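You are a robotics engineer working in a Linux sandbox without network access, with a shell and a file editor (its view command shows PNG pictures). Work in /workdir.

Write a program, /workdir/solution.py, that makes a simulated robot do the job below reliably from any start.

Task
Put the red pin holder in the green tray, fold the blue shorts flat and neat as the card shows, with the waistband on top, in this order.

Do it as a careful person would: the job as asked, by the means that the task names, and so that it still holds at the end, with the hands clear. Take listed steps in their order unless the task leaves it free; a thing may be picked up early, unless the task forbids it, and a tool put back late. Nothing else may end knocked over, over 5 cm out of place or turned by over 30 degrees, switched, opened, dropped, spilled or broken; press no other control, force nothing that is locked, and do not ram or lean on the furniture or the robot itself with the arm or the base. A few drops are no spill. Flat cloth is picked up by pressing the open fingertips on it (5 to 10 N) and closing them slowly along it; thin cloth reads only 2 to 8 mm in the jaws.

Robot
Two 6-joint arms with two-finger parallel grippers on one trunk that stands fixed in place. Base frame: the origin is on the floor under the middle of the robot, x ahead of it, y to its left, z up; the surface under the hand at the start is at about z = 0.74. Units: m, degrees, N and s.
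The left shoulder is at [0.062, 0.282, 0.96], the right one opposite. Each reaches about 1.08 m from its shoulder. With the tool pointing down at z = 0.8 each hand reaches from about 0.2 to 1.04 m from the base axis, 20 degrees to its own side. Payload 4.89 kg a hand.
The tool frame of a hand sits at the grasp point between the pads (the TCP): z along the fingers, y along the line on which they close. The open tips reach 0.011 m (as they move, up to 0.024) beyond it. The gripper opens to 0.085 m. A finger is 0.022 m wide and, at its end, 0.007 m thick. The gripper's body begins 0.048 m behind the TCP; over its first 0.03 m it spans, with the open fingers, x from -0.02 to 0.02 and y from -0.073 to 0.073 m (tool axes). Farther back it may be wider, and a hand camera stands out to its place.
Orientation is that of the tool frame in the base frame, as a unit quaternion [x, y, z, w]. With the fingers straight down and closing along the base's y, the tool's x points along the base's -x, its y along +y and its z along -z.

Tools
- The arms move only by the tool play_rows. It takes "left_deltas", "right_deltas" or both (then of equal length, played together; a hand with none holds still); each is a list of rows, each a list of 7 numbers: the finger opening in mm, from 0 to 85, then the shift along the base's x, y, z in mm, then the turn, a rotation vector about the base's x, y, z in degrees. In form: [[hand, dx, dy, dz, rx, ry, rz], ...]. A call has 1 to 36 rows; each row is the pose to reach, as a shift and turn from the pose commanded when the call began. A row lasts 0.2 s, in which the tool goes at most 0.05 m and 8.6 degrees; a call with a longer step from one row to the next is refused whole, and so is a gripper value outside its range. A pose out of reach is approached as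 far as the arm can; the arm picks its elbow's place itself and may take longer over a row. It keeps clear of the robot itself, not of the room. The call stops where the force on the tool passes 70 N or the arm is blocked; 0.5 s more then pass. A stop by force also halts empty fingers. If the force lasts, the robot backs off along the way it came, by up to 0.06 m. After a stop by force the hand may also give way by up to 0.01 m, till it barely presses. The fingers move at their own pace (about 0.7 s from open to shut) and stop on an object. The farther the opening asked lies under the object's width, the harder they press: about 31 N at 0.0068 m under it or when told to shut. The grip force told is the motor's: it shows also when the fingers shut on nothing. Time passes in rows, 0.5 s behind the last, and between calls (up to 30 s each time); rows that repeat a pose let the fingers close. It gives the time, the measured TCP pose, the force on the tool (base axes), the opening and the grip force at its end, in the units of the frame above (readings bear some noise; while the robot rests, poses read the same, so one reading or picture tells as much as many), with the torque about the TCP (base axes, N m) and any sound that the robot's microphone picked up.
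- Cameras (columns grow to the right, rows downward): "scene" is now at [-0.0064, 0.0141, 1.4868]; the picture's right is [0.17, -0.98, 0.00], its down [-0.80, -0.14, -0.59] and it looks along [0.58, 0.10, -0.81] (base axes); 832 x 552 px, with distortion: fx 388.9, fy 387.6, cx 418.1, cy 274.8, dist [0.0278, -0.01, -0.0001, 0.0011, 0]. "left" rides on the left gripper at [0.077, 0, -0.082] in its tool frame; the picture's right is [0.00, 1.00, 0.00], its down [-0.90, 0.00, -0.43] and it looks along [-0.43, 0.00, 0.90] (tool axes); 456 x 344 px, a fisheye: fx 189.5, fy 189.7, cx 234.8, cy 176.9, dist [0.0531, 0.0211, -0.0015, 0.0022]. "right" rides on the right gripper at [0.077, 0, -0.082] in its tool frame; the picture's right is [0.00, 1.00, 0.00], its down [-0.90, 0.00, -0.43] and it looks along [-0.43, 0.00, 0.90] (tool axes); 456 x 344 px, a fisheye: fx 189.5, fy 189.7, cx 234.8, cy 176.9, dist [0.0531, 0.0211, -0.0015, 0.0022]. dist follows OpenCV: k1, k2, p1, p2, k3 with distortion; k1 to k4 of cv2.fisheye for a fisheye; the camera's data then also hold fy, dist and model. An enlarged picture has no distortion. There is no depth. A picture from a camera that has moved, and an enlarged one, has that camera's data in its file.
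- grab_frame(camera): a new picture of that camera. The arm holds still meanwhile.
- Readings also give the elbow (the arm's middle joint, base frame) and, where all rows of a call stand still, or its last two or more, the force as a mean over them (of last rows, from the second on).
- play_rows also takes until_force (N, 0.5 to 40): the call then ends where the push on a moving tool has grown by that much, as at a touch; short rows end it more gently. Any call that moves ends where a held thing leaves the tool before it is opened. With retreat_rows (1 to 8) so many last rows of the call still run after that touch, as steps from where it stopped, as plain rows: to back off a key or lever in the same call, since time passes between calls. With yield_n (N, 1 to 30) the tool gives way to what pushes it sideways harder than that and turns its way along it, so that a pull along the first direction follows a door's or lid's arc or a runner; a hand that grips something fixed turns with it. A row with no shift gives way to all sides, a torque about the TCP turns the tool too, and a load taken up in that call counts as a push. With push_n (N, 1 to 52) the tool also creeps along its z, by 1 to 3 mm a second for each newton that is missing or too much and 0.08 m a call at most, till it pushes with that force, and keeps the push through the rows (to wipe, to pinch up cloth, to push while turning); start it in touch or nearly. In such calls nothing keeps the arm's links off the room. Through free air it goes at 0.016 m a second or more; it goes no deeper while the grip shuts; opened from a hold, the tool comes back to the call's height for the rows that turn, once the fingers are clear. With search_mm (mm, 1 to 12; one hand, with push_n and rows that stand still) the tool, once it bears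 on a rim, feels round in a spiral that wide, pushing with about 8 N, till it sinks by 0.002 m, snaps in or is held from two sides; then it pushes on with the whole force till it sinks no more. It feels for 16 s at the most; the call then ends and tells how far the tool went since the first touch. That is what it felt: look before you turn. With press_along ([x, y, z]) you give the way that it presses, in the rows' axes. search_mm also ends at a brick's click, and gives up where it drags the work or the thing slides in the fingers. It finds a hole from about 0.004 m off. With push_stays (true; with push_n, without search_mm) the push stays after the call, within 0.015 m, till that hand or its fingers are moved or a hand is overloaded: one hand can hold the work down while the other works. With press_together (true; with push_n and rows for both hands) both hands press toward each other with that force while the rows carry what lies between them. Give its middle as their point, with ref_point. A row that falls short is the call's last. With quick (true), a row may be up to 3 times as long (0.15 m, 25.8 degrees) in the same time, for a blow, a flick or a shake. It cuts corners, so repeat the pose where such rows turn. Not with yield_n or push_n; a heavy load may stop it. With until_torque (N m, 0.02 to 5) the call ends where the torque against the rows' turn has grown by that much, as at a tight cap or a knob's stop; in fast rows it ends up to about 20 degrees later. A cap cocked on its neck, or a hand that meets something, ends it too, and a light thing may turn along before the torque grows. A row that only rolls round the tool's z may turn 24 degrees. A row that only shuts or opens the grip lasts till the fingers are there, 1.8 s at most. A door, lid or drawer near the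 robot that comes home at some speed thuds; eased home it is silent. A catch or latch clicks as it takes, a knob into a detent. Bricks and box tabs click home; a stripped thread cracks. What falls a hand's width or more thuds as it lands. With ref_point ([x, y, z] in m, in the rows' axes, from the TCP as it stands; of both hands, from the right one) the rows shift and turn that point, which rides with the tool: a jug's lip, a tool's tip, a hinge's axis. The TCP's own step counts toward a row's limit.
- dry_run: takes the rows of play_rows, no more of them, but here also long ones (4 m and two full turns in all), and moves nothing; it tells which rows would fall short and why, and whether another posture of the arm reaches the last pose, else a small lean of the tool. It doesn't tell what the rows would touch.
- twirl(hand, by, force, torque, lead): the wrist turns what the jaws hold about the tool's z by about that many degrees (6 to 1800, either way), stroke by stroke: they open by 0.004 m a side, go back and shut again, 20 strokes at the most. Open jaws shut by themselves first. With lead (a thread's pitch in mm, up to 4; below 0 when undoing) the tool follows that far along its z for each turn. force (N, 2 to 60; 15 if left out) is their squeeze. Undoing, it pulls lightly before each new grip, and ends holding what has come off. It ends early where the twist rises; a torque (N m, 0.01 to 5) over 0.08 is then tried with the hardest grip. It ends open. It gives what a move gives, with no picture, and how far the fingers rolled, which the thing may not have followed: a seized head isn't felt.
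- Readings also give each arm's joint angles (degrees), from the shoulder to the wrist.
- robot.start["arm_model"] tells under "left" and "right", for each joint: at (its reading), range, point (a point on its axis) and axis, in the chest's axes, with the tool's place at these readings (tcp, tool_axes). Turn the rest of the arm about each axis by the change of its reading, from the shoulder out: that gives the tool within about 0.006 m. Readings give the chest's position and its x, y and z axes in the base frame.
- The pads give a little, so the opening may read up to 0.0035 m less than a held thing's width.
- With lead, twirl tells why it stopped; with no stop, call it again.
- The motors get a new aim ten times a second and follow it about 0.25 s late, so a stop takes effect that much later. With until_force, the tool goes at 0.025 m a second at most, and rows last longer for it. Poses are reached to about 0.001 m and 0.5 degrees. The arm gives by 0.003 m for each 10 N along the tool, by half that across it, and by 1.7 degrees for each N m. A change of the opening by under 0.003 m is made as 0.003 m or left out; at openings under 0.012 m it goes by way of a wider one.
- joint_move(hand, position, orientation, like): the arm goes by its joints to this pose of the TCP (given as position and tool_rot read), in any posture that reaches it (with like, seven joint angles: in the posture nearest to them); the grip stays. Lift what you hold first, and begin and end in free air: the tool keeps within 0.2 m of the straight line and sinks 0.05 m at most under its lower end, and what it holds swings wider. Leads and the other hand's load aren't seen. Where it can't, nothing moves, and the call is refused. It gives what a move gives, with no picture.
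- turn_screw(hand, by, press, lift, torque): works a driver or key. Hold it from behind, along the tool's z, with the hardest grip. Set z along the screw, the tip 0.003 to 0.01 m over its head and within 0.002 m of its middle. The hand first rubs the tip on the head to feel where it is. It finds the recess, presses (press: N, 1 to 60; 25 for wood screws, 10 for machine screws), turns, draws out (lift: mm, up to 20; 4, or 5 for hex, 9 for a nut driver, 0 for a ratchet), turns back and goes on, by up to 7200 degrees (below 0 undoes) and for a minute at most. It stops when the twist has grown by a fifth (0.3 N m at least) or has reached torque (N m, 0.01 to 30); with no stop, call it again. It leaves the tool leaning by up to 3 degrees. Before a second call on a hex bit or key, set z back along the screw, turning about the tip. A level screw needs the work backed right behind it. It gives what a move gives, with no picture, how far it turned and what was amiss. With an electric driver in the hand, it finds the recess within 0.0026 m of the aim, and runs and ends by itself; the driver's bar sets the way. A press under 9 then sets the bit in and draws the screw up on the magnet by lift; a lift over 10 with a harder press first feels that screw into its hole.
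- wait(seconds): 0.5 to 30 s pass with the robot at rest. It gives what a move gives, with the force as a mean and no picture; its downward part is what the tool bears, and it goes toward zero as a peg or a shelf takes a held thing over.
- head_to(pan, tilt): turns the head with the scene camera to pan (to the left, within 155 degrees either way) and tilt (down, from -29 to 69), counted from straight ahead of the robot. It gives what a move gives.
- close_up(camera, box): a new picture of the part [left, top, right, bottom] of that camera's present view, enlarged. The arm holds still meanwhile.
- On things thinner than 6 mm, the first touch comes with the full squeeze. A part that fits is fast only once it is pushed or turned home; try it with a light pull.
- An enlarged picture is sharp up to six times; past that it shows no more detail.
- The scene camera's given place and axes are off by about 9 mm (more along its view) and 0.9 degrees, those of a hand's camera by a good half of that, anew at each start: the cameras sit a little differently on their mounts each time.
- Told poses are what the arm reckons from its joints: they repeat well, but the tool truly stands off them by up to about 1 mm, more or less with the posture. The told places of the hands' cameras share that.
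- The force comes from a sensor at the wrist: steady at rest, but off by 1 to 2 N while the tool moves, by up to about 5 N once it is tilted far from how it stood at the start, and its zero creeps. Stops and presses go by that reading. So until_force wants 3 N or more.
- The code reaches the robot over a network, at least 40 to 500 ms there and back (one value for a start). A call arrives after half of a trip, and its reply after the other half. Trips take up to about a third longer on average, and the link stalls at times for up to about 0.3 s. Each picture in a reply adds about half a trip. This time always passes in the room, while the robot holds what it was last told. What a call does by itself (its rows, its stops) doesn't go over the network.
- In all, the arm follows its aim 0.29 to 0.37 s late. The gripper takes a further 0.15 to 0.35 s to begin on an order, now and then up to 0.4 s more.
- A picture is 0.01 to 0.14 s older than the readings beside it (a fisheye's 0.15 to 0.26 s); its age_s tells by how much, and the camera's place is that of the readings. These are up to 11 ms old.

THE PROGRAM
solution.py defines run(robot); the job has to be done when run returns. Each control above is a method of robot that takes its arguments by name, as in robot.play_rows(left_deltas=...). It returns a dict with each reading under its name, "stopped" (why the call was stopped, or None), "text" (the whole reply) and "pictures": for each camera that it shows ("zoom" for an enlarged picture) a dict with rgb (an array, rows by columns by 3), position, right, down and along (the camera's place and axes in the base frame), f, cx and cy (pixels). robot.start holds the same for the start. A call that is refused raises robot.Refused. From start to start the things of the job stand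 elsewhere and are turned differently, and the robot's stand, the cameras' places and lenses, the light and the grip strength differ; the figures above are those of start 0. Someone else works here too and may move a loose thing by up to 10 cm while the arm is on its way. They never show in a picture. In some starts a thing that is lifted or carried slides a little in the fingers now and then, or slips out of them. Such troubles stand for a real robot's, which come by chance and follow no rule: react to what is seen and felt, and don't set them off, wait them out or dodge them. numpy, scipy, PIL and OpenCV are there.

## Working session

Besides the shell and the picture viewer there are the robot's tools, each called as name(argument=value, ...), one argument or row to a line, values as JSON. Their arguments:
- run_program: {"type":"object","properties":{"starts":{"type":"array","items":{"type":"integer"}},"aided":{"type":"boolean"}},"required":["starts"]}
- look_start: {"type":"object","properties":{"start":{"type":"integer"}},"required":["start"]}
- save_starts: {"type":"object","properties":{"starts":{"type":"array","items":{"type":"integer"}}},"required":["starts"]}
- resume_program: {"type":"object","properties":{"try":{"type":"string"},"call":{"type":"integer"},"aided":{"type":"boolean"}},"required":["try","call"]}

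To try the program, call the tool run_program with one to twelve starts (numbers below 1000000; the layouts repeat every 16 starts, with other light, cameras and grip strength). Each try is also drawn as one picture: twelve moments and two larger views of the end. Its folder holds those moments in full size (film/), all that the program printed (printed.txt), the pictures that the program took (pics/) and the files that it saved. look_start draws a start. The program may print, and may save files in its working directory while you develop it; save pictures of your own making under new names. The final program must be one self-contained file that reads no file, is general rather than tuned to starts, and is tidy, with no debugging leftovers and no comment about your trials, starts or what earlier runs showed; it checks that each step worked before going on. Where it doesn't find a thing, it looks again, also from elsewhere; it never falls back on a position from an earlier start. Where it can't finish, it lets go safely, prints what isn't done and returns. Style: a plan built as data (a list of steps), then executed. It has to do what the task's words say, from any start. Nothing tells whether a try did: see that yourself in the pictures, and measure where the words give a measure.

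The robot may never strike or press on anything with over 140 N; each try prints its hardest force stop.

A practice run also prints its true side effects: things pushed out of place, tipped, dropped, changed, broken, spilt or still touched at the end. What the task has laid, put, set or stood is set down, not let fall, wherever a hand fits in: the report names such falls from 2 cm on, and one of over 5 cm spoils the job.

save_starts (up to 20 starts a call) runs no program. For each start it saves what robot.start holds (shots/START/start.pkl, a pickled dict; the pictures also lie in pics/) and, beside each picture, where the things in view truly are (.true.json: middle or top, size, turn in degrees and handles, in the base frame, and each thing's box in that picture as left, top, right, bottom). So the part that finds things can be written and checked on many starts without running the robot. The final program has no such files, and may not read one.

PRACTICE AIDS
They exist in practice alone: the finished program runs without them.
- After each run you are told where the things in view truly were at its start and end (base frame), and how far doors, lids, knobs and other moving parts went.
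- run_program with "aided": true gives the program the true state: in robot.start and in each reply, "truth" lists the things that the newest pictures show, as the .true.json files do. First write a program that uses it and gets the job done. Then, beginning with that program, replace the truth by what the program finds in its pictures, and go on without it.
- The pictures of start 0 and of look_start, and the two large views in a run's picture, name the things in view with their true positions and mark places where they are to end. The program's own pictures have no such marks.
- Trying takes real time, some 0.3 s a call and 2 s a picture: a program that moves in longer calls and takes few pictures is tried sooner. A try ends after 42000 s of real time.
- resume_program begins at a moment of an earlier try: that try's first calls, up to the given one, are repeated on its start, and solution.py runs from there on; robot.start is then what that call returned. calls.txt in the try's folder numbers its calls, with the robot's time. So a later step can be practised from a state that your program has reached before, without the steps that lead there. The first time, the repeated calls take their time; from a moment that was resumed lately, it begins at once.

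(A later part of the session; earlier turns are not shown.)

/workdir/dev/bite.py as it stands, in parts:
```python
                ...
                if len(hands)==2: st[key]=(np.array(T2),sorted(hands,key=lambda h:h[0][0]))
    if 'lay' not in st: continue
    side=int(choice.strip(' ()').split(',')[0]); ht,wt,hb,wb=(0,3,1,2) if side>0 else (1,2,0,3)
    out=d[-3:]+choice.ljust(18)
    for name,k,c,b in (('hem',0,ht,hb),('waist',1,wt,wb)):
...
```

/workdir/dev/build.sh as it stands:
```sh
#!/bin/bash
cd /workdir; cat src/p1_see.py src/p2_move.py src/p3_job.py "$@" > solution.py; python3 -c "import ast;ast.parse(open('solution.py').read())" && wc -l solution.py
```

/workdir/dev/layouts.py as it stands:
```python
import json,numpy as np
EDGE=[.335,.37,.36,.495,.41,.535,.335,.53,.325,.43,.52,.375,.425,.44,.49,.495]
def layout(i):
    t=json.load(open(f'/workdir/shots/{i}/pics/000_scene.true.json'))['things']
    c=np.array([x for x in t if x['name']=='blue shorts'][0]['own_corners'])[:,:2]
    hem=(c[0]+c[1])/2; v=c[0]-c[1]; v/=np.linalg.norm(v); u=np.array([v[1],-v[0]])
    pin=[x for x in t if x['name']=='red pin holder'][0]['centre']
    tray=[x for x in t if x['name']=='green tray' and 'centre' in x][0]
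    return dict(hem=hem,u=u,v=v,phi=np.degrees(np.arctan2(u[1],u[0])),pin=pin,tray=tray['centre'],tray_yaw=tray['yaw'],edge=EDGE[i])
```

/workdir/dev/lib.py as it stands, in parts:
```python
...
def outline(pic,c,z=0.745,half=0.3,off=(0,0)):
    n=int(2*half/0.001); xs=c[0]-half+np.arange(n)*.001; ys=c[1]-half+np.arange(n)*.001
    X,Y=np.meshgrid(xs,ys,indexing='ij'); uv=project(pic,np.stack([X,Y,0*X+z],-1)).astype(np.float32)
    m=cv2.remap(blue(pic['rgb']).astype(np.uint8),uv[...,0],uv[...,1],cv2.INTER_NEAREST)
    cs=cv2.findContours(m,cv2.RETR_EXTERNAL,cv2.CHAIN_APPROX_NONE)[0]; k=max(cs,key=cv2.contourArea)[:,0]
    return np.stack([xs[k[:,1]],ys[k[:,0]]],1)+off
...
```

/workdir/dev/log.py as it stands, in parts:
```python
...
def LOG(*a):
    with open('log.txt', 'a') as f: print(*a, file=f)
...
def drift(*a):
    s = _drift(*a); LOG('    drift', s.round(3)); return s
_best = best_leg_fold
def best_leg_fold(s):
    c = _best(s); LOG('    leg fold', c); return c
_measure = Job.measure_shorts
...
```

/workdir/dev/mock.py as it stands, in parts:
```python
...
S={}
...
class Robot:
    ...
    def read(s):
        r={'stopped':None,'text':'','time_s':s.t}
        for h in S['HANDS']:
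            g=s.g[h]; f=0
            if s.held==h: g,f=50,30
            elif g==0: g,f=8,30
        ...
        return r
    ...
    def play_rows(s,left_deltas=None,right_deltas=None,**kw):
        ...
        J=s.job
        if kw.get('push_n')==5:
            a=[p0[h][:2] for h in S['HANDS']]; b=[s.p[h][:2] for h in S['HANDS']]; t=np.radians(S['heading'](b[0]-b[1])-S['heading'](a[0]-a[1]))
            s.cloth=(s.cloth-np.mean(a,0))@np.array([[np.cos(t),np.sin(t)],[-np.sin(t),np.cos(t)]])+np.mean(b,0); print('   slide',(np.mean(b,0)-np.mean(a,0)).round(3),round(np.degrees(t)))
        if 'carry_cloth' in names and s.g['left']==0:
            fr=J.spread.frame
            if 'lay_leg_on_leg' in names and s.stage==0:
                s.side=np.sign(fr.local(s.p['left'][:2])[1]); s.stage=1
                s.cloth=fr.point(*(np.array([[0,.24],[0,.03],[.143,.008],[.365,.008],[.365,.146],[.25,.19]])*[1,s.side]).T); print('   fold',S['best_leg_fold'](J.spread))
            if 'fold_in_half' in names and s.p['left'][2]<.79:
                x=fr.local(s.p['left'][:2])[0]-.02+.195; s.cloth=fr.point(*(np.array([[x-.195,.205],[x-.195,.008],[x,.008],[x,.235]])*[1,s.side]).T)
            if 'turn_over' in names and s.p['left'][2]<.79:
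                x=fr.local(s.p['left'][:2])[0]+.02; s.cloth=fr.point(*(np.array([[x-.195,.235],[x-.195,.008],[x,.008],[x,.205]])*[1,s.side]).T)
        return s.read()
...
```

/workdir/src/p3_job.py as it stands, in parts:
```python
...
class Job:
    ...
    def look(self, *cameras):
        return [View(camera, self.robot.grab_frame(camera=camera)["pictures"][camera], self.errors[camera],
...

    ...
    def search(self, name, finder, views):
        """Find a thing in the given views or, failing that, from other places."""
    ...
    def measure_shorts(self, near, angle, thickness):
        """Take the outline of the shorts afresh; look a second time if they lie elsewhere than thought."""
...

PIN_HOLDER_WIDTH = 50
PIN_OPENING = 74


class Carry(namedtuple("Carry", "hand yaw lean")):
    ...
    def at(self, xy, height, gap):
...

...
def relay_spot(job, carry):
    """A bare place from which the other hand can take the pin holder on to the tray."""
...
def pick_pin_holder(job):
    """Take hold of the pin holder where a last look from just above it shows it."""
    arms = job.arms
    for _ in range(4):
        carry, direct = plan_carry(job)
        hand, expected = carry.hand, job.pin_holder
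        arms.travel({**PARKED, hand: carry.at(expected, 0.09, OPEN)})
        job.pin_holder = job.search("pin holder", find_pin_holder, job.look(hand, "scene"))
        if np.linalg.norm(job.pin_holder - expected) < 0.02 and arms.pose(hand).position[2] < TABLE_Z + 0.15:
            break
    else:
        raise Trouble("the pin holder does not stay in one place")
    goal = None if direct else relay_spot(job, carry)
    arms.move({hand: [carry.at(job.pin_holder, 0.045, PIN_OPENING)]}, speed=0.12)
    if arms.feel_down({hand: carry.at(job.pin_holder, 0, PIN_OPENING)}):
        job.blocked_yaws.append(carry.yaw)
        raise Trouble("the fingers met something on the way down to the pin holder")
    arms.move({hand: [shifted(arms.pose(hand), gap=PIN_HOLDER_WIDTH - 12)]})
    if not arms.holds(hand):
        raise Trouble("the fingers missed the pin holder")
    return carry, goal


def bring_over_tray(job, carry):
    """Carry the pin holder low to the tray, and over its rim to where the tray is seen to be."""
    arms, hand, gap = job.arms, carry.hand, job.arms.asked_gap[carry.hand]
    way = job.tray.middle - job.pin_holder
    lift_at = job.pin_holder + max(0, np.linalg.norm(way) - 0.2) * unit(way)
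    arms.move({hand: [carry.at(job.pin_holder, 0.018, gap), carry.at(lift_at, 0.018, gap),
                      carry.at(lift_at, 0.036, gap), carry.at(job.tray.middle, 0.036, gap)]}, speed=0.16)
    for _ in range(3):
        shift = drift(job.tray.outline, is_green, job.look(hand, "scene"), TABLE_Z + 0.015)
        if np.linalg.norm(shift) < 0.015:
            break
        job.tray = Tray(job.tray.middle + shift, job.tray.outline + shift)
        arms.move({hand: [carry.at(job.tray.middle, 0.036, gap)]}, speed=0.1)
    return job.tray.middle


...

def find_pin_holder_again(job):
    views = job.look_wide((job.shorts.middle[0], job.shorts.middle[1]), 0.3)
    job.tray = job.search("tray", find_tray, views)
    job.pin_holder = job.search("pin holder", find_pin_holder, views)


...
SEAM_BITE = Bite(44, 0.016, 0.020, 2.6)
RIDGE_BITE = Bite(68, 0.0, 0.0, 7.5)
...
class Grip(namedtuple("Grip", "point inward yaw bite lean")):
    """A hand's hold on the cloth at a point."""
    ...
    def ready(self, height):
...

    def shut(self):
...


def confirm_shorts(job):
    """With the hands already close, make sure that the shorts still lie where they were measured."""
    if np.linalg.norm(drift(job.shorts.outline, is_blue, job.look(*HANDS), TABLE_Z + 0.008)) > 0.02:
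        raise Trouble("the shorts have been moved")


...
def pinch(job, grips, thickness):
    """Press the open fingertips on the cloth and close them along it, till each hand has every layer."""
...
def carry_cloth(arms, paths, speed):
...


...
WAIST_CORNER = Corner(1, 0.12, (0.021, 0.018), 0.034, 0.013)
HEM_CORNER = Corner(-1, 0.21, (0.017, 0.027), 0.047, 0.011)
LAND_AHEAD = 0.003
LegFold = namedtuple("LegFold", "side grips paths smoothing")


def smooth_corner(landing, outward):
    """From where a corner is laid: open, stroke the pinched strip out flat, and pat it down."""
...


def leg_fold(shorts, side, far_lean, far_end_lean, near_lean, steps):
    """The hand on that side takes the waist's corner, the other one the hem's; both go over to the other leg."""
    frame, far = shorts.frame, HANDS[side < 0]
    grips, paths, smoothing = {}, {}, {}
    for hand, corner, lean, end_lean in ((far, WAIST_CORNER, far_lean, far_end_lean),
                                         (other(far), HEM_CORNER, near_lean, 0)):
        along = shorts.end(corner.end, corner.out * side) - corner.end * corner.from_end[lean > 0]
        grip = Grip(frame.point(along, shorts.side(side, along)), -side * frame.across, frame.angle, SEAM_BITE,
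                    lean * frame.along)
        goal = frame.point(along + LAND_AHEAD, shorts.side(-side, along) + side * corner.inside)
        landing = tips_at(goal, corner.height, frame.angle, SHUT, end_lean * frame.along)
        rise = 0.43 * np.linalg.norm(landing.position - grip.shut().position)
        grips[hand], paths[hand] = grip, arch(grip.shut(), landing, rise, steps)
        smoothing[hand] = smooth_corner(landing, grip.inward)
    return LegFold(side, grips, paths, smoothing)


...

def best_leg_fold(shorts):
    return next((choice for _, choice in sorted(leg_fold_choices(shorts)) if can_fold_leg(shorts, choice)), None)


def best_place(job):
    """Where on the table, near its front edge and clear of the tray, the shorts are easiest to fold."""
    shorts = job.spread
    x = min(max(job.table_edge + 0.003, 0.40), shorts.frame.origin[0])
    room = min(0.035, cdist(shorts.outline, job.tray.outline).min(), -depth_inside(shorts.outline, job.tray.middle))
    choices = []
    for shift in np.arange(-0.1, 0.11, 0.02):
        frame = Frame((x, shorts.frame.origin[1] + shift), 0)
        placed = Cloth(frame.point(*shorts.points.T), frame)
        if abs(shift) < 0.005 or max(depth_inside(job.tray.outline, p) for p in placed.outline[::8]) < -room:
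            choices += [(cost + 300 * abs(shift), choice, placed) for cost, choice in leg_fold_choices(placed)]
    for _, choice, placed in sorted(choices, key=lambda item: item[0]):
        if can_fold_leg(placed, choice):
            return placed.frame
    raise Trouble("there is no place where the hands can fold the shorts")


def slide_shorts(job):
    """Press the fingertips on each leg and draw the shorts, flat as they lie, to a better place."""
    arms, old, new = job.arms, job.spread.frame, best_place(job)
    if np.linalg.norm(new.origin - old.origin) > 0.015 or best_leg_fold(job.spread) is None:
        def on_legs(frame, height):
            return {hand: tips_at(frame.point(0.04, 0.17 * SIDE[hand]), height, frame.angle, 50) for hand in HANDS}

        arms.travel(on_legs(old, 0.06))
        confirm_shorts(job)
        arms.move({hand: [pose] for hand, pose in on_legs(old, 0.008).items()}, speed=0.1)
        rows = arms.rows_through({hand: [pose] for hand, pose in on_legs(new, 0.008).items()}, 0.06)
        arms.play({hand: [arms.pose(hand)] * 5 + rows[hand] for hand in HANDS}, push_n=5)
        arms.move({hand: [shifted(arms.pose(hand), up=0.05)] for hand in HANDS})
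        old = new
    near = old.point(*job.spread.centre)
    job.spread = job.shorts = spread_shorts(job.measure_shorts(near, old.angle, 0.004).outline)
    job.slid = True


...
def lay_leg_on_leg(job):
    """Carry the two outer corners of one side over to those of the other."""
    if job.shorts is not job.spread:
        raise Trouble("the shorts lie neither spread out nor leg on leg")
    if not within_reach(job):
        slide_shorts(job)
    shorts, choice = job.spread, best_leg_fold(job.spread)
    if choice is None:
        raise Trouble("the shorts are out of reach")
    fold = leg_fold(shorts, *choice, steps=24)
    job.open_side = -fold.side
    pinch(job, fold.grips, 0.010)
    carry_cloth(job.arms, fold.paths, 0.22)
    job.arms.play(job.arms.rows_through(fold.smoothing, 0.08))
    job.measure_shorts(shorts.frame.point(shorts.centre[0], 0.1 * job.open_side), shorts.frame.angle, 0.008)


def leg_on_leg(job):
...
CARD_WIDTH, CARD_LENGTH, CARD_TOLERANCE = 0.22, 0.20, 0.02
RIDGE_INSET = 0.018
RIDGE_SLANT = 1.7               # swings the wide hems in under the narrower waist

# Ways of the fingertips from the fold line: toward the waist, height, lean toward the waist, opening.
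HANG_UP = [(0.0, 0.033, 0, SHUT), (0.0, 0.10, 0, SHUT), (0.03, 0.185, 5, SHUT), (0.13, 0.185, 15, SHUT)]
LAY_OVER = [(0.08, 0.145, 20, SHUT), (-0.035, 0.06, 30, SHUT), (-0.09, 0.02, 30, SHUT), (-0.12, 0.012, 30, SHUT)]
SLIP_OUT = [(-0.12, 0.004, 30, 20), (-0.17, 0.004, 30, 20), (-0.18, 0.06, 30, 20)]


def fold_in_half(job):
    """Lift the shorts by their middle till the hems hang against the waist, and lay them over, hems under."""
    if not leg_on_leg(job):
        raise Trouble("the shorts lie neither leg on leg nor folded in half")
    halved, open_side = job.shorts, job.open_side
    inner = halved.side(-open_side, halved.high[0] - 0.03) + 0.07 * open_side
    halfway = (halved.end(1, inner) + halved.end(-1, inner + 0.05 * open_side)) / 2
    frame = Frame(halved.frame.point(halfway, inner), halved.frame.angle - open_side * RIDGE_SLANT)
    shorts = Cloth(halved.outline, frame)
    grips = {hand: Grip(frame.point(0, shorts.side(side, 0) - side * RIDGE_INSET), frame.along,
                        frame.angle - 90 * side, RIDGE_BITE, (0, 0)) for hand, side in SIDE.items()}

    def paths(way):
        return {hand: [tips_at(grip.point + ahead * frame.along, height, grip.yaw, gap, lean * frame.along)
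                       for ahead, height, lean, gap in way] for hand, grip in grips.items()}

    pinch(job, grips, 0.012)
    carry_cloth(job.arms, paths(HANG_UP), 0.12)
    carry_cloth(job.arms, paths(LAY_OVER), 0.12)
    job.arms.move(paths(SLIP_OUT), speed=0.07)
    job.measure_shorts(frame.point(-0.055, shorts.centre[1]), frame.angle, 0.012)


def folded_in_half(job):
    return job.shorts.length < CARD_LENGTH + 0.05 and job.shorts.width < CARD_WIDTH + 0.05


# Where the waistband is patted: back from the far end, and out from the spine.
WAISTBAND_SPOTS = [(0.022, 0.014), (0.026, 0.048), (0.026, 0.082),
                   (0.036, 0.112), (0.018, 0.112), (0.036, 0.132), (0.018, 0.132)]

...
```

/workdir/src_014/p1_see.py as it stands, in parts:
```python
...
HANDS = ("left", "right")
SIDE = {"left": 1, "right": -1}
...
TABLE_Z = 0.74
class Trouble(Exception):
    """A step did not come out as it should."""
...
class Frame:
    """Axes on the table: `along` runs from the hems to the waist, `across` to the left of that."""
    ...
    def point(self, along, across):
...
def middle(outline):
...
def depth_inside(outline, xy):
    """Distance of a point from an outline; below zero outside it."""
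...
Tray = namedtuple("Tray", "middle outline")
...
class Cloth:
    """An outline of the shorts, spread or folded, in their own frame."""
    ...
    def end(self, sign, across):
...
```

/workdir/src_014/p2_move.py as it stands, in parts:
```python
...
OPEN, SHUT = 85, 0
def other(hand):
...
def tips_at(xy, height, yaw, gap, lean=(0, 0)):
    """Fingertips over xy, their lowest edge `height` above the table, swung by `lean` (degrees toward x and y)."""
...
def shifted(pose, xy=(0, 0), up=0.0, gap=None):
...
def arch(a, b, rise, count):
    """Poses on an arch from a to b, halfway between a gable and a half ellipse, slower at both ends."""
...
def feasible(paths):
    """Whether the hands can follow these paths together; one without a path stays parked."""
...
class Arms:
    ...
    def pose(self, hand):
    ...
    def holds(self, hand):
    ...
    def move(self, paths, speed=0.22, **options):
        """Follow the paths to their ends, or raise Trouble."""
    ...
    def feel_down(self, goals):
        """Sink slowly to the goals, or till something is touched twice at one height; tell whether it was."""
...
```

```bash
cd /workdir; for r in 013 014 015; do for d in runs/${r}_*; do echo -n "$(grep -c 'fold_in_half>pinch>rub' $d/log.txt)/$(grep -c 'lay_leg_on_leg>pinch>rub' $d/log.txt) "; done; echo; done; grep -h 'fold_in_half>pinch>rub' runs/01[45]*/log.txt | grep -o 'g[0-9.]*/[0-9]*' | tr '\n' ' '; sed -n 1,327p src/p1_see.py
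```

```text
0/0 0/0 0/0 0/0 0/0 0/0 0/0 0/0 0/0 0/0 0/0 0/0 
2/1 1/1 2/1 1/1 1/1 1/1 1/1 1/1 1/1 1/1 1/1 2/1 
1/1 1/1 6/1 1/1 1/1 1/1 1/1 1/1 1/1 0/0 1/1 1/1 
g11.5/9 g18.5/2 g7.1/25 g9.2/28 g8.1/18 g10.0/20 g22.4/0 g14.1/4 g7.0/23 g9.6/26 g8.4/10 g8.8/33 g9.2/35 g8.0/29 g10.1/20 g8.6/16 g9.6/30 g9.1/31 g7.6/22 g9.7/31 g9.2/25 g10.0/24 g11.5/19 g10.5/22 g7.0/20 g9.7/20 g21.7/3 g30.4/0 g10.6/20 g10.3/20 g10.1/28 g7.9/23 g8.7/32 g9.2/32 g6.4/8 g9.0/31 g68.5/1 g6.4/7 g68.5/1 g6.7/3 g68.5/1 g9.3/39 g8.4/28 g8.0/33 g7.6/34 g9.7/38 g8.4/38 g9.6/26 g9.3/28 g10.0/29 g8.4/27 g9.2/25 g10.0/25 g8.4/24 g9.2/25 g9.7/36 g8.6/38 """Put the red pin holder in the green tray, then fold the blue shorts as the card shows.

Lengths are in metres and angles in degrees; finger openings are in millimetres.
"""
import itertools
from collections import namedtuple

import cv2
import numpy as np
from scipy import ndimage
from scipy.optimize import least_squares
from scipy.spatial import cKDTree
from scipy.spatial.distance import cdist
from scipy.spatial.transform import Rotation

HANDS = ("left", "right")
SIDE = {"left": 1, "right": -1}
UP = np.array([0.0, 0.0, 1.0])
TABLE_Z = 0.74


class Trouble(Exception):
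    """A step did not come out as it should."""


# ---------------------------------------------------------------- plane geometry

def unit(vector):
    return np.asarray(vector, float) / np.linalg.norm(vector)


def heading(vector):
    return np.degrees(np.arctan2(vector[1], vector[0]))


def at_height(xy, z):
    xy = np.asarray(xy, float)
    return np.concatenate([xy, np.full(xy.shape[:-1] + (1,), z)], -1)


class Frame:
    """Axes on the table: `along` runs from the hems to the waist, `across` to the left of that."""

    def __init__(self, origin, angle):
        self.origin, self.angle = np.asarray(origin, float), angle
        self.along = np.array([np.cos(np.radians(angle)), np.sin(np.radians(angle))])
        self.across = np.array([-self.along[1], self.along[0]])

    def point(self, along, across):
        return self.origin + np.multiply.outer(along, self.along) + np.multiply.outer(across, self.across)

    def local(self, xy):
        offset = np.asarray(xy) - self.origin
        return np.stack([offset @ self.along, offset @ self.across], -1)


class Grid:
    """The cells of a top view; rows run along the base's x, columns along its y."""

    def __init__(self, low, high, cell):
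        self.low, self.cell = np.asarray(low, float), cell
        counts = np.round((np.asarray(high) - self.low) / cell).astype(int)
        self.xy = self.low + cell * np.moveaxis(np.indices(counts), 0, -1)

    def contour_xy(self, contour):
        return self.low + self.cell * contour.reshape(-1, 2)[:, ::-1]

    def sample(self, image, xy):
        index = np.moveaxis((np.asarray(xy) - self.low) / self.cell, -1, 0)
        return ndimage.map_coordinates(image.astype(np.float32), index, order=1)


WORK_AREA = Grid((0.15, -0.9), (1.25, 0.9), 0.0025)


# ---------------------------------------------------------------- cameras

def mounted(picture, error):
    """Place and axes of a camera, put right by its mounting error (shift and turn, in its own axes)."""
    axes = np.array([picture["right"], picture["down"], picture["along"]], float)
    position = np.asarray(picture["position"], float) + error[:3] @ axes
    return position, Rotation.from_rotvec(error[3:]).as_matrix().T @ axes


class View:
    """One picture, with the means to lay it out on a level plane."""

    def __init__(self, camera, picture, error, fingers_open=True):
        self.camera, self.picture, self.fingers_open = camera, picture, fingers_open
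        self.position, self.axes = mounted(picture, error)
        self.white = self.table_colour()

    def pixels(self, points):
        """Where points show in the picture, and whether they do (a hand's own fingers hide some)."""
        picture, k = self.picture, self.picture["dist"]
        x, y, z = np.moveaxis((points - self.position) @ self.axes.T, -1, 0)
        if picture["model"] == "fisheye":
            radius = np.hypot(x, y) + 1e-9
            angle = np.arctan2(radius, z)
            scale = angle * np.polyval([k[3], k[2], k[1], k[0], 1], angle ** 2) / radius
            a, b = x * scale, y * scale
            shows = (angle < 1.08) & (y < (0.12 if self.fingers_open else 0.06) * z)
            if self.fingers_open:
                shows |= (abs(x) < 0.24 * z) & (y > 0) & (y < 0.55 * z)
        else:
            a, b = x / np.maximum(z, 1e-3), y / np.maximum(z, 1e-3)
            square = np.minimum(a * a + b * b, 4.0)
            shows = square < 4.0
            scale = np.polyval([k[4], k[1], k[0], 1], square)
            a, b = (a * scale + 2 * k[2] * a * b + k[3] * (square + 2 * a * a),
                    b * scale + 2 * k[3] * a * b + k[2] * (square + 2 * b * b))
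        column, row = picture["f"] * a + picture["cx"], picture["fy"] * b + picture["cy"]
        height, width = picture["rgb"].shape[:2]
        shows &= (column > 2) & (column < width - 3) & (row > 2) & (row < height - 3)
        return column.astype(np.float32), row.astype(np.float32), shows

    def laid_out(self, xy, z):
        column, row, shows = self.pixels(at_height(xy, z))
        return cv2.remap(self.picture["rgb"].astype(np.float32), column, row, cv2.INTER_LINEAR), shows

    def table_colour(self):
        rgb, shows = self.laid_out(WORK_AREA.xy[::2, ::2], TABLE_Z)
        grey = shows & (rgb.min(-1) > 0.66 * rgb.max(-1)) & (rgb.min(-1) > 45)
        return np.median(rgb[grey], axis=0) if grey.sum() > 50 else np.full(3, 128.0)

    def top_view(self, grid, z):
        """Colours on the grid, scaled so that the table is (1, 1, 1), and how well each cell is seen."""
        rgb, shows = self.laid_out(grid.xy, z)
        distance = np.linalg.norm(at_height(grid.xy, z) - self.position, axis=-1)
        steepness = (self.position[2] - z) / distance
        return (rgb / self.white).astype(np.float32), shows * steepness ** 6 / distance ** 2


def merged_top_view(views, grid, z):
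    tops = [view.top_view(grid, z) for view in views]
    total = sum(weight for _, weight in tops)
    rgb = sum(rgb * weight[..., None] for rgb, weight in tops) / (total[..., None] + 1e-12)
    return rgb.astype(np.float32), total > 0


# ---------------------------------------------------------------- finding things

def channels(rgb):
    return np.moveaxis(cv2.GaussianBlur(rgb, (0, 0), 1.0), -1, 0)


def is_blue(rgb):
    r, g, b = channels(rgb)
    return (b - (r + g) / 2 > 0.13 * (r + g + b) + 0.02) & (b - g > 0.55 * (b - r))


def is_red(rgb):
    r, g, b = channels(rgb)
    return (r > 2.0 * g + 0.05) & (r > 1.6 * b) & (g - b < 0.12 * r)


def is_green(rgb):
    r, g, b = channels(rgb)
    return (g > 1.35 * r + 0.01) & (g > 1.02 * b) & (g < 1.0)


def is_orange(rgb):
    r, g, b = channels(rgb)
    return (r > 1.2 * g) & (r > 1.5 * b) & (g > b)


def is_bare_table(rgb):
    colours = channels(rgb)
    return (colours.min(0) > 0.82 * colours.max(0)) & (colours.min(0) > 0.5) & (colours.max(0) < 1.5)


def blobs(mask, grid, closing):
    """The outer contours of a mask, after gaps up to `closing` wide have been filled."""
    size = 2 * int(closing / grid.cell / 2) + 1
    kernel = cv2.getStructuringElement(cv2.MORPH_ELLIPSE, (size, size))
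    closed = cv2.morphologyEx(mask.astype(np.uint8), cv2.MORPH_CLOSE, kernel)
    contours = cv2.findContours(closed, cv2.RETR_EXTERNAL, cv2.CHAIN_APPROX_NONE)[0]
    return [grid.contour_xy(contour) for contour in contours if len(contour) > 12]


def area(outline):
    return cv2.contourArea(np.float32(outline))


def middle(outline):
    moments = cv2.moments(np.float32(outline * 1000))
    return np.array([moments["m10"], moments["m01"]]) / moments["m00"] / 1000


def depth_inside(outline, xy):
    """Distance of a point from an outline; below zero outside it."""
    return cv2.pointPolygonTest(np.float32(outline * 1000), tuple(float(v) * 1000 for v in xy), True) / 1000


def normals(outline, span=4):
    tangent = np.roll(outline, -span, 0) - np.roll(outline, span, 0)
    tangent /= np.linalg.norm(tangent, axis=1, keepdims=True) + 1e-12
    turn = np.sign(cv2.contourArea(np.float32(outline), True))
    return turn * np.stack([tangent[:, 1], -tangent[:, 0]], 1)


def find_pin_holder(views):
    """The middle of the round red thing, from the view that sees it best."""
    found = []
    for view in views:
        rgb, weight = view.top_view(WORK_AREA, TABLE_Z + 0.022)
        for outline in blobs(is_red(rgb) & (weight > 0), WORK_AREA, 0.012):
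            hull = cv2.convexHull(np.float32(outline))[:, 0].astype(float)
            sides = sorted(cv2.minAreaRect(np.float32(hull))[1])
            if 0.03 < sides[0] < 0.058 and sides[1] < 0.075:
                seen_well = WORK_AREA.sample(weight, outline + 0.004 * normals(outline)).min()
                found.append((seen_well, middle(hull)))
    return max(found, key=lambda item: item[0])[1] if found else None


Tray = namedtuple("Tray", "middle outline")


def find_tray(views):
    """The green rectangle of a tray's size that has table round it."""
    found = []
    for view in views:
        rgb, weight = view.top_view(WORK_AREA, TABLE_Z + 0.015)
        table = is_bare_table(rgb)
        for outline in blobs(is_green(rgb) & (weight > 0), WORK_AREA, 0.02):
            box = cv2.minAreaRect(np.float32(outline))
            short, long = sorted(box[1])
            if 0.11 < short < 0.19 and 0.17 < long < 0.26 and area(outline) > 0.65 * short * long:
                if WORK_AREA.sample(table, outline + 0.025 * normals(outline)).mean() > 0.4:
                    seen_well = np.percentile(WORK_AREA.sample(weight, outline + 0.005 * normals(outline)), 15)
                    found.append((seen_well, Tray(np.array(box[0]), cv2.boxPoints(box).astype(float))))
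    return max(found, key=lambda item: item[0])[1] if found else None


def find_table_edge(views, shorts):
    """The x at which the table's orange front edge ends, in front of the shorts."""
    rgb, seen = merged_top_view(views, WORK_AREA, TABLE_Z)
    x, y = WORK_AREA.xy[:, 0, 0], WORK_AREA.xy[0, :, 1]
    columns = (y > shorts[:, 1].min() - 0.1) & (y < shorts[:, 1].max() + 0.1)
    share = (is_orange(rgb) & seen)[:, columns].sum(1) / np.maximum(seen[:, columns].sum(1), 40)
    rows = np.flatnonzero((share > 0.35) & (x < shorts[:, 0].min() + 0.05))
    return x[rows.max()] if len(rows) else shorts[:, 0].min() - 0.02


def locate_cloth(views):
    """The rough middle of the largest blue patch."""
    rgb, seen = merged_top_view(views, WORK_AREA, TABLE_Z)
    patches = [p for p in blobs(is_blue(rgb) & seen, WORK_AREA, 0.01) if 0.02 < area(p) < 0.25]
    return middle(max(patches, key=area)) if patches else None


def trace_cloth(views, near, z):
    """The cloth's outline, set on the steepest change of colour, and which of its points are really seen."""
    grid = Grid(np.asarray(near) - 0.36, np.asarray(near) + 0.36, 0.0015)
    rgb, seen = merged_top_view(views, grid, z)
    patches = blobs(is_blue(rgb) & seen, grid, 0.005)
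    if not patches:
        return None, None
    outline = max(patches, key=area)
    outward = normals(outline)
    steps = np.linspace(-0.006, 0.006, 13)
    r, g, b = channels(rgb)
    profile = grid.sample(b - (r + g) / 2, outline[:, None] + steps[:, None] * outward[:, None])
    fall = np.maximum(-np.gradient(profile, axis=1), 0) ** 2 + 1e-12
    shift = ndimage.gaussian_filter1d(fall @ steps / fall.sum(1), 2, mode="wrap")
    outside = outline + 0.009 * outward
    really_seen = (grid.sample(seen, outside) > 0.99) & (grid.sample(g, outside) > 0.3)
    return outline + shift[:, None] * outward, really_seen


def drift(outline, colour, views, z):
    """How far a thing of known outline now lies from there, judged by the part of it that is in view."""
    grid = Grid(outline.min(0) - 0.12, outline.max(0) + 0.12, 0.004)
    rgb, seen = merged_top_view(views, grid, z)
    evidence = np.float32(seen * (1.0 * colour(rgb) - is_bare_table(rgb)))
    corners = np.int32(np.round((outline - grid.low) / grid.cell)[:, ::-1])
    shape = cv2.fillPoly(np.zeros_like(evidence), [corners], 1.0)[30:-30, 30:-30]
    fit = cv2.matchTemplate(evidence, shape, cv2.TM_CCORR)
    shifts = (np.moveaxis(np.indices(fit.shape), 0, -1) - 30).reshape(-1, 2)
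    return grid.cell * shifts[np.argmax(fit.ravel() - 3 * np.linalg.norm(shifts, axis=1))]


def mounting_errors(views, near):
    """The mounting error of each camera that makes all views agree on the flat cloth's outline."""
    z = TABLE_Z + 0.004
    cameras = sorted({view.camera for view in views})
    traces = []
    for view in views:
        outline, seen = trace_cloth([view], near, z)
        if outline is not None and seen.sum() > 100:
            rays = (at_height(outline[seen], z) - view.position) @ view.axes.T
            traces.append((view, rays, normals(outline)[seen]))
    usual = np.concatenate([np.repeat([0.006, 0.011] if c == "scene" else [0.0035, 0.006], 3) for c in cameras])

    def outlines(scaled):
        errors = dict(zip(cameras, (scaled * usual).reshape(-1, 6)))
        for view, rays, _ in traces:
            position, axes = mounted(view.picture, errors[view.camera])
            rays = rays @ axes
            yield position[:2] + rays[:, :2] * (z - position[2]) / rays[:, 2:]

    def misfits(scaled, matches):
        points = list(outlines(scaled))
        return np.concatenate([((points[i][a] - points[j][b]) * traces[j][2][b]).sum(1) * weight
                               for i, j, a, b, weight in matches] + [scaled * 0.002])

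    scaled = np.zeros(len(usual))
    for reach in (0.04, 0.015, 0.008):
        points, matches = list(outlines(scaled)), []
        for i, j in itertools.combinations(range(len(traces)), 2):
            a = np.arange(0, len(points[i]), 5)
            distance, b = cKDTree(points[j]).query(points[i][a])
            good = (distance < reach) & ((traces[i][2][a] * traces[j][2][b]).sum(1) > 0.9)
            weight = 0.2 if "scene" in (traces[i][0].camera, traces[j][0].camera) else 1.0
            matches.append((i, j, a[good], b[good], weight))
        scaled = least_squares(misfits, scaled, args=(matches,), loss="soft_l1", f_scale=0.001, max_nfev=12).x
    return dict(zip(cameras, (scaled * usual).reshape(-1, 6)))


def square_angle(outline, angle):
    """The direction, near the given one, in which the two ends of the cloth face."""
    for spread in (20, 8):
        off = (heading(normals(outline, 12).T) - angle + 90) % 180 - 90
        angle += np.median(off[abs(off) < spread]) if (abs(off) < spread).any() else 0
    return angle
```

```bash
cd /workdir; python3 - <<'E'
p='src/p3_job.py'; s=open(p).read()
def swap(a,b):
    global s
    assert s.count(a)==1,(s.count(a),a); s=s.replace(a,b)
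def section(start,end,new):
    global s
    i=s.index(start); j=s.index(end,i); s=s[:i]+new+s[j:]
swap("PIN_OPENING = 74\n","PIN_OPENING = 74\nCARRY_HEIGHT = 0.04             # clears the waistband and the tray's rim, and no more\n")
section("def bring_over_tray","def find_pin_holder_again",'''def follow_tray(job, carry):
    """With the pin holder over the tray, look whether the tray is still there, and go after it if not."""
    arms, hand = job.arms, carry.hand
    for _ in range(2):
        shift = drift(job.tray.outline, is_green, job.look(hand, "scene"), TABLE_Z + 0.015)
        if np.linalg.norm(shift) < 0.015:
            break
        job.tray = Tray(job.tray.middle + shift, job.tray.outline + shift)
        arms.move({hand: [carry.at(job.tray.middle, CARRY_HEIGHT, PIN_GRIP)]}, speed=0.1)
    return job.tray.middle


def move_pin_holder(job):
    """Set the pin holder in the tray or, where one hand cannot do that, within the other hand's reach."""
    arms = job.arms
    carry, relay = pick_pin_holder(job)
    hand, goal = carry.hand, job.tray.middle if relay is None else relay
    arms.move({hand: [carry.at(place, CARRY_HEIGHT, PIN_GRIP) for place in (job.pin_holder, goal)]}, speed=0.16)
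    if not arms.holds(hand):
        raise Trouble("the pin holder slipped out of the fingers")
    if relay is None:
        goal = follow_tray(job, carry)
    arms.feel_down({hand: carry.at(goal, -0.002, PIN_GRIP)})
    arms.move({hand: [shifted(arms.pose(hand), gap=PIN_OPENING), carry.at(goal, 0.05, PIN_OPENING),
                      carry.at(goal, 0.09, OPEN)]}, speed=0.12)
    job.pin_holder = job.search("pin holder", find_pin_holder, job.look(hand, "scene"))


''')
swap("PIN_HOLDER_WIDTH = 50\nPIN_OPENING = 74\n","PIN_HOLDER_WIDTH, PIN_OPENING, PIN_GRIP = 50, 74, 38\n")
swap("gap=PIN_HOLDER_WIDTH - 12","gap=PIN_GRIP")
swap("    goal = None if direct else relay_spot(job, carry)\n","    relay = None if direct else relay_spot(job, carry)\n")
swap("    return carry, goal\n","    return carry, relay\n")
swap("TABLE_Z + 0.008)) > 0.02:","TABLE_Z + 0.008)) > 0.025:")
swap('''LegFold = namedtuple("LegFold", "side grips paths smoothing")
''','''
# A way to lay leg on leg: the side that is lifted, the hand that takes the waist's corner, and how far each hand
# leans forward to gain reach, where it pinches and where it lets go.
LegWay = namedtuple("LegWay", "side waist_hand waist_leans hem_leans")
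LegFold = namedtuple("LegFold", "grips paths smoothing")
''')
section("def leg_fold(shorts","def best_place",'''def leg_fold(shorts, way, steps):
    """One hand takes the waist's corner, the other one the hem's; both go over to the other leg."""
    frame, side, fold = shorts.frame, way.side, LegFold({}, {}, {})
    for hand, corner, (lean, end_lean) in ((way.waist_hand, WAIST_CORNER, way.waist_leans),
                                           (other(way.waist_hand), HEM_CORNER, way.hem_leans)):
        along = shorts.end(corner.end, corner.out * side) - corner.end * corner.from_end[lean > 0]
        grip = Grip(frame.point(along, shorts.side(side, along)), -side * frame.across, frame.angle, SEAM_BITE,
                    lean * frame.along)
        goal = frame.point(along + LAND_AHEAD, shorts.side(-side, along) + side * corner.inside)
        landing = tips_at(goal, corner.height, frame.angle, SHUT, end_lean * frame.along)
        rise = 0.43 * np.linalg.norm(landing.position - grip.shut().position)
        fold.grips[hand], fold.paths[hand] = grip, arch(grip.shut(), landing, rise, steps)
        fold.smoothing[hand] = smooth_corner(landing, grip.inward)
    return fold


def leg_ways(shorts):
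    """The ways to lay leg on leg, each with its cost: the hands should be upright, above all at the hem's pinch."""
    lean_pairs = itertools.combinations_with_replacement((0, 10, 20, 30), 2)
    for side, hand, waist_leans, hem_lean in itertools.product((1, -1), HANDS, lean_pairs, (0, 10, 20)):
        order = SIDE[hand] * side
        way = LegWay(side, hand, waist_leans[::order], (hem_lean, 0)[::order])
        yield (way.waist_leans[0] ** 2 / 10 + way.waist_leans[1] + 12 * way.hem_leans[0] + 1.5 * way.hem_leans[1]
               + 5 * (side * shorts.middle[1] < 0) + 10 * (order < 0)), way


def can_fold(shorts, way):
    """Whether the hands can lay leg on leg this way, and make the next fold where that leaves the shorts."""
    fold = leg_fold(shorts, way, steps=7)
    if not feasible({hand: [grip.ready(0.045), *fold.smoothing[hand][1:4], *fold.paths[hand]]
                     for hand, grip in fold.grips.items()}):
        return False
    along, across = shorts.points.T
    halved = Cloth(shorts.frame.point(along, -way.side * np.maximum(-way.side * across, 0.008)), shorts.frame)
    return feasible(ridge_paths(ridge_grips(halved, -way.side), HANG_UP + LAY_OVER))


def best_leg_way(shorts):
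    return next((way for _, way in sorted(leg_ways(shorts)) if can_fold(shorts, way)), None)


''')
section("    room = min(0.035, cdist","def slide_shorts",'''    room = min(0.025, cdist(shorts.outline, job.tray.outline).min(), -depth_inside(shorts.outline, job.tray.middle))
    choices = []
    for shift in np.arange(-0.14, 0.15, 0.02):
        frame = Frame((x, shorts.frame.origin[1] + shift), 0)
        placed = Cloth(frame.point(*shorts.points.T), frame)
        if abs(shift) < 0.005 or max(depth_inside(job.tray.outline, p) for p in placed.outline[::8]) < -room:
            choices += [(cost + 300 * abs(shift), way, placed) for cost, way in leg_ways(placed)]
    for _, way, placed in sorted(choices, key=lambda item: item[0]):
        if can_fold(placed, way):
            return placed.frame
    raise Trouble("there is no place where the hands can fold the shorts")


''')
s=s.replace("best_leg_fold(","best_leg_way(")
section("    shorts, choice = job.spread","    pinch(job, fold.grips",'''    shorts, way = job.spread, best_leg_way(job.spread)
    if way is None:
        raise Trouble("the shorts are out of reach")
    fold = leg_fold(shorts, way, steps=24)
    job.open_side = -way.side
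''')
section("RIDGE_INSET = 0.018","def folded_in_half",'''RIDGE_INSET = 0.018
RIDGE_SLANT = 1.0               # swings the wide hems in under the narrower waist
RIDGE_SHORT = 0.004             # keeps the hems from showing beyond the waistband

# Ways of the fingertips from the fold line: toward the waist, height, lean toward the waist, opening.
HANG_UP = [(0.0, 0.033, 0, SHUT), (0.0, 0.10, 0, SHUT), (0.03, 0.185, 10, SHUT), (0.13, 0.185, 25, SHUT)]
LAY_OVER = [(0.08, 0.145, 25, SHUT), (-0.035, 0.06, 30, SHUT), (-0.09, 0.02, 30, SHUT), (-0.12, 0.012, 30, SHUT)]
SLIP_OUT = [(-0.12, 0.004, 30, 20), (-0.17, 0.004, 30, 20), (-0.18, 0.06, 30, 20)]


def ridge_grips(halved, open_side):
    """Holds at both ends of the line on which shorts that lie leg on leg are folded in half."""
    inner = halved.side(-open_side, halved.high[0] - 0.03) + 0.07 * open_side
    halfway = (halved.end(1, inner) + halved.end(-1, inner + 0.05 * open_side)) / 2
    frame = Frame(halved.frame.point(halfway - RIDGE_SHORT, inner), halved.frame.angle - open_side * RIDGE_SLANT)
    shorts = Cloth(halved.outline, frame)
    return {hand: Grip(frame.point(0, shorts.side(side, 0) - side * RIDGE_INSET), frame.along,
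                       frame.angle - 90 * side, RIDGE_BITE, (0, 0)) for hand, side in SIDE.items()}


def ridge_paths(grips, way):
    return {hand: [tips_at(grip.point + ahead * grip.inward, height, grip.yaw, gap, lean * grip.inward)
                   for ahead, height, lean, gap in way] for hand, grip in grips.items()}


def fold_in_half(job):
    """Lift the shorts by their middle till the hems hang against the waist, and lay them over, hems under."""
    if not leg_on_leg(job):
        raise Trouble("the shorts lie neither leg on leg nor folded in half")
    frame, grips = job.shorts.frame, ridge_grips(job.shorts, job.open_side)
    pinch(job, grips, 0.012)
    carry_cloth(job.arms, ridge_paths(grips, HANG_UP), 0.12)
    carry_cloth(job.arms, ridge_paths(grips, LAY_OVER), 0.12)
    job.arms.move(ridge_paths(grips, SLIP_OUT), speed=0.07)
    job.measure_shorts(job.shorts.middle - 0.055 * frame.along, frame.angle, 0.012)


''')
swap('''WAISTBAND_SPOTS = [(0.022, 0.014), (0.026, 0.048), (0.026, 0.082),
                   (0.036, 0.112), (0.018, 0.112), (0.036, 0.132), (0.018, 0.132)]''',
'''WAISTBAND_SPOTS = [(0.022, 0.014), (0.026, 0.048), (0.026, 0.082), (0.034, 0.112), (0.016, 0.112),
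                   (0.034, 0.134), (0.016, 0.134), (0.026, 0.120), (0.026, 0.142), (0.012, 0.124), (0.020, 0.130)]''')
open(p,'w').write(s)
p='dev/log.py'; s=open(p).read()
swap('''_best = best_leg_fold
def best_leg_fold(s):
    c = _best(s); LOG('    leg fold', c); return c''','''_best = best_leg_way
def best_leg_way(s):
    c = _best(s); LOG('    leg fold', c and '(%d, %s %s%s)' % (c.side, c.waist_hand[0], c.waist_leans, c.hem_leans)); return c''')
open(p,'w').write(s)
p='dev/mock.py'; s=open(p).read()
swap("print('   fold',S['best_leg_fold'](J.spread))","print('   fold',tuple(S['best_leg_way'](J.spread)),'at',fr.origin.round(3))")
open(p,'w').write(s)
E
(for l in "0 1 2 3" "4 5 6 7" "8 9 10 11" "12 13 14 15"; do python3 dev/mock.py $l > /tmp/mock_${l// /}.txt 2>&1 & done; wait); cat /tmp/mock_0123.txt /tmp/mock_4567.txt /tmp/mock_891011.txt /tmp/mock_12131415.txt | cut -c1-150 | grep -v ^Done
```

```text
layout 0
   fold (1, 'left', (0, 0), (0, 0)) at [0.364 0.08 ]
   sim 127 s, 33 calls, cpu 13.3 worst (0.039, ['move', 'travel', 'pick_pin_holder'], [0.6, -0.27, 0.85], [0.42, -0.64, 1.05]) x 0.389 0.585 edge 0.33
layout 1
   fold (-1, 'right', (0, 0), (0, 0)) at [ 0.399 -0.065]
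   sim 127 s, 33 calls, cpu 19.6 worst (0.009, ['move', 'move_pin_holder', 'carry_out'], [0.42, 0.64, 1.05], [0.68, 0.29, 0.86]) x 0.427 0.632 edge 0.
layout 2
   slide [-0.096 -0.001] -1
   fold (1, 'left', (0, 0), (0, 0)) at [0.4   0.055]
   sim 153 s, 44 calls, cpu 14.8 worst (0.024, ['move', 'travel', 'pick_pin_holder'], [0.69, -0.21, 0.85], [0.42, -0.64, 1.05]) x 0.425 0.62 edge 0.36
layout 3
   slide [-0.041  0.042] 4
   fold (-1, 'right', (0, 20), (0, 0)) at [ 0.513 -0.039]
   sim 156 s, 44 calls, cpu 14.6 worst (0.012, ['move', 'travel', 'pinch'], [0.53, -0.26, 0.81], [0.86, -0.17, 0.81]) x 0.542 0.737 edge 0.495 waist0 
layout 4
   slide [-0.094  0.009] 13
   fold (1, 'left', (0, 0), (0, 0)) at [0.428 0.042]
   sim 136 s, 37 calls, cpu 13.1 worst (0.012, ['move', 'travel', 'pick_pin_holder'], [0.73, -0.26, 0.86], [0.42, -0.64, 1.05]) x 0.453 0.648 edge 0.4
layout 5
   slide [-0.034  0.117] -4
   fold (1, 'right', (20, 10), (0, 10)) at [ 0.553 -0.046]
   sim 156 s, 44 calls, cpu 26.9 worst (0.01, ['move', 'travel', 'pinch'], [0.57, 0.18, 0.81], [0.9, 0.09, 0.81]) x 0.578 0.773 edge 0.535 waist0 0.95
layout 6
   fold (-1, 'right', (0, 0), (0, 0)) at [ 0.365 -0.06 ]
   sim 126 s, 33 calls, cpu 11.4 worst (0.019, ['move', 'move_pin_holder', 'carry_out'], [0.42, 0.64, 1.05], [0.62, 0.33, 0.86]) x 0.373 0.587 edge 0.
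layout 7
   slide [-0.005 -0.018] 2
   fold (1, 'right', (20, 10), (0, 10)) at [ 0.548 -0.039]
   sim 156 s, 44 calls, cpu 12.7 worst (0.01, ['move', 'travel', 'pinch'], [0.57, 0.18, 0.81], [0.89, 0.1, 0.81]) x 0.573 0.769 edge 0.53 waist0 0.92
layout 8
   fold (-1, 'right', (0, 0), (0, 0)) at [ 0.407 -0.081]
   sim 126 s, 33 calls, cpu 12.8 worst (0.045, ['move', 'travel', 'pinch'], [0.49, -0.18, 0.86], [0.74, -0.24, 0.81]) x 0.436 0.646 edge 0.325 waist0 
layout 9
   slide [-0.083 -0.018] 3
   fold (-1, 'right', (0, 0), (0, 0)) at [ 0.448 -0.067]
   sim 138 s, 37 calls, cpu 20.0 worst (0.018, ['lay_leg_on_leg', 'carry_out', 'run'], [0.47, 0.17, 0.81], [0.8, 0.1, 0.81]) x 0.476 0.671 edge 0.43 w
layout 10
   slide [-0.103  0.   ] 0
   fold (-1, 'right', (0, 30), (0, 0)) at [ 0.538 -0.012]
   sim 156 s, 44 calls, cpu 15.4 worst (0.01, ['move', 'move_pin_holder', 'carry_out'], [0.42, 0.64, 1.05], [0.62, 0.29, 0.85]) x 0.566 0.761 edge 0.5
layout 11
   slide [-0.056 -0.004] -6
   fold (1, 'left', (0, 0), (0, 0)) at [0.401 0.005]
   sim 153 s, 44 calls, cpu 13.4 worst (0.017, ['lay_leg_on_leg', 'carry_out', 'run'], [0.75, -0.16, 0.81], [0.42, -0.24, 0.81]) x 0.427 0.622 edge 0.
layout 12
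   slide [-0.071 -0.014] 8
   fold (-1, 'right', (0, 0), (0, 0)) at [ 0.443 -0.05 ]
   sim 153 s, 44 calls, cpu 10.5 worst (0.009, ['move', 'move_pin_holder', 'carry_out'], [0.42, 0.64, 1.05], [0.7, 0.22, 0.85]) x 0.471 0.666 edge 0.4
layout 13
   slide [-0.063 -0.003] -4
   fold (1, 'left', (0, 10), (0, 0)) at [0.458 0.017]
   sim 136 s, 37 calls, cpu 17.5 worst (0.017, ['lay_leg_on_leg', 'carry_out', 'run'], [0.8, -0.15, 0.81], [0.48, -0.22, 0.81]) x 0.483 0.678 edge 0.4
layout 14
   slide [-0.061 -0.001] -1
   fold (-1, 'left', (10, 10), (0, 10)) at [0.508 0.07 ]
   sim 155 s, 44 calls, cpu 18.4 worst (0.022, ['lay_leg_on_leg', 'carry_out', 'run'], [0.85, 0.24, 0.81], [0.52, 0.31, 0.81]) x 0.536 0.732 edge 0.49
layout 15
   slide [-0.015 -0.082] -2
   fold (1, 'left', (0, 20), (0, 0)) at [0.512 0.053]
   sim 154 s, 44 calls, cpu 13.6 worst (0.01, ['move', 'travel', 'pinch'], [0.86, 0.19, 0.81], [0.53, 0.27, 0.81]) x 0.538 0.733 edge 0.495 waist0 0.8
```

```bash
cd /workdir; dev/build.sh dev/log.py; python3 - <<'E'
p='dev/bite.py'; s=open(p).read()
s=s.replace("if 'lay' not in st: continue","if 'lay' not in st or 'pinch' not in st: continue").replace("choice.ljust(18)","choice.replace(' ','').ljust(22)"); open(p,'w').write(s)
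E
```

```text
1143 solution.py
```

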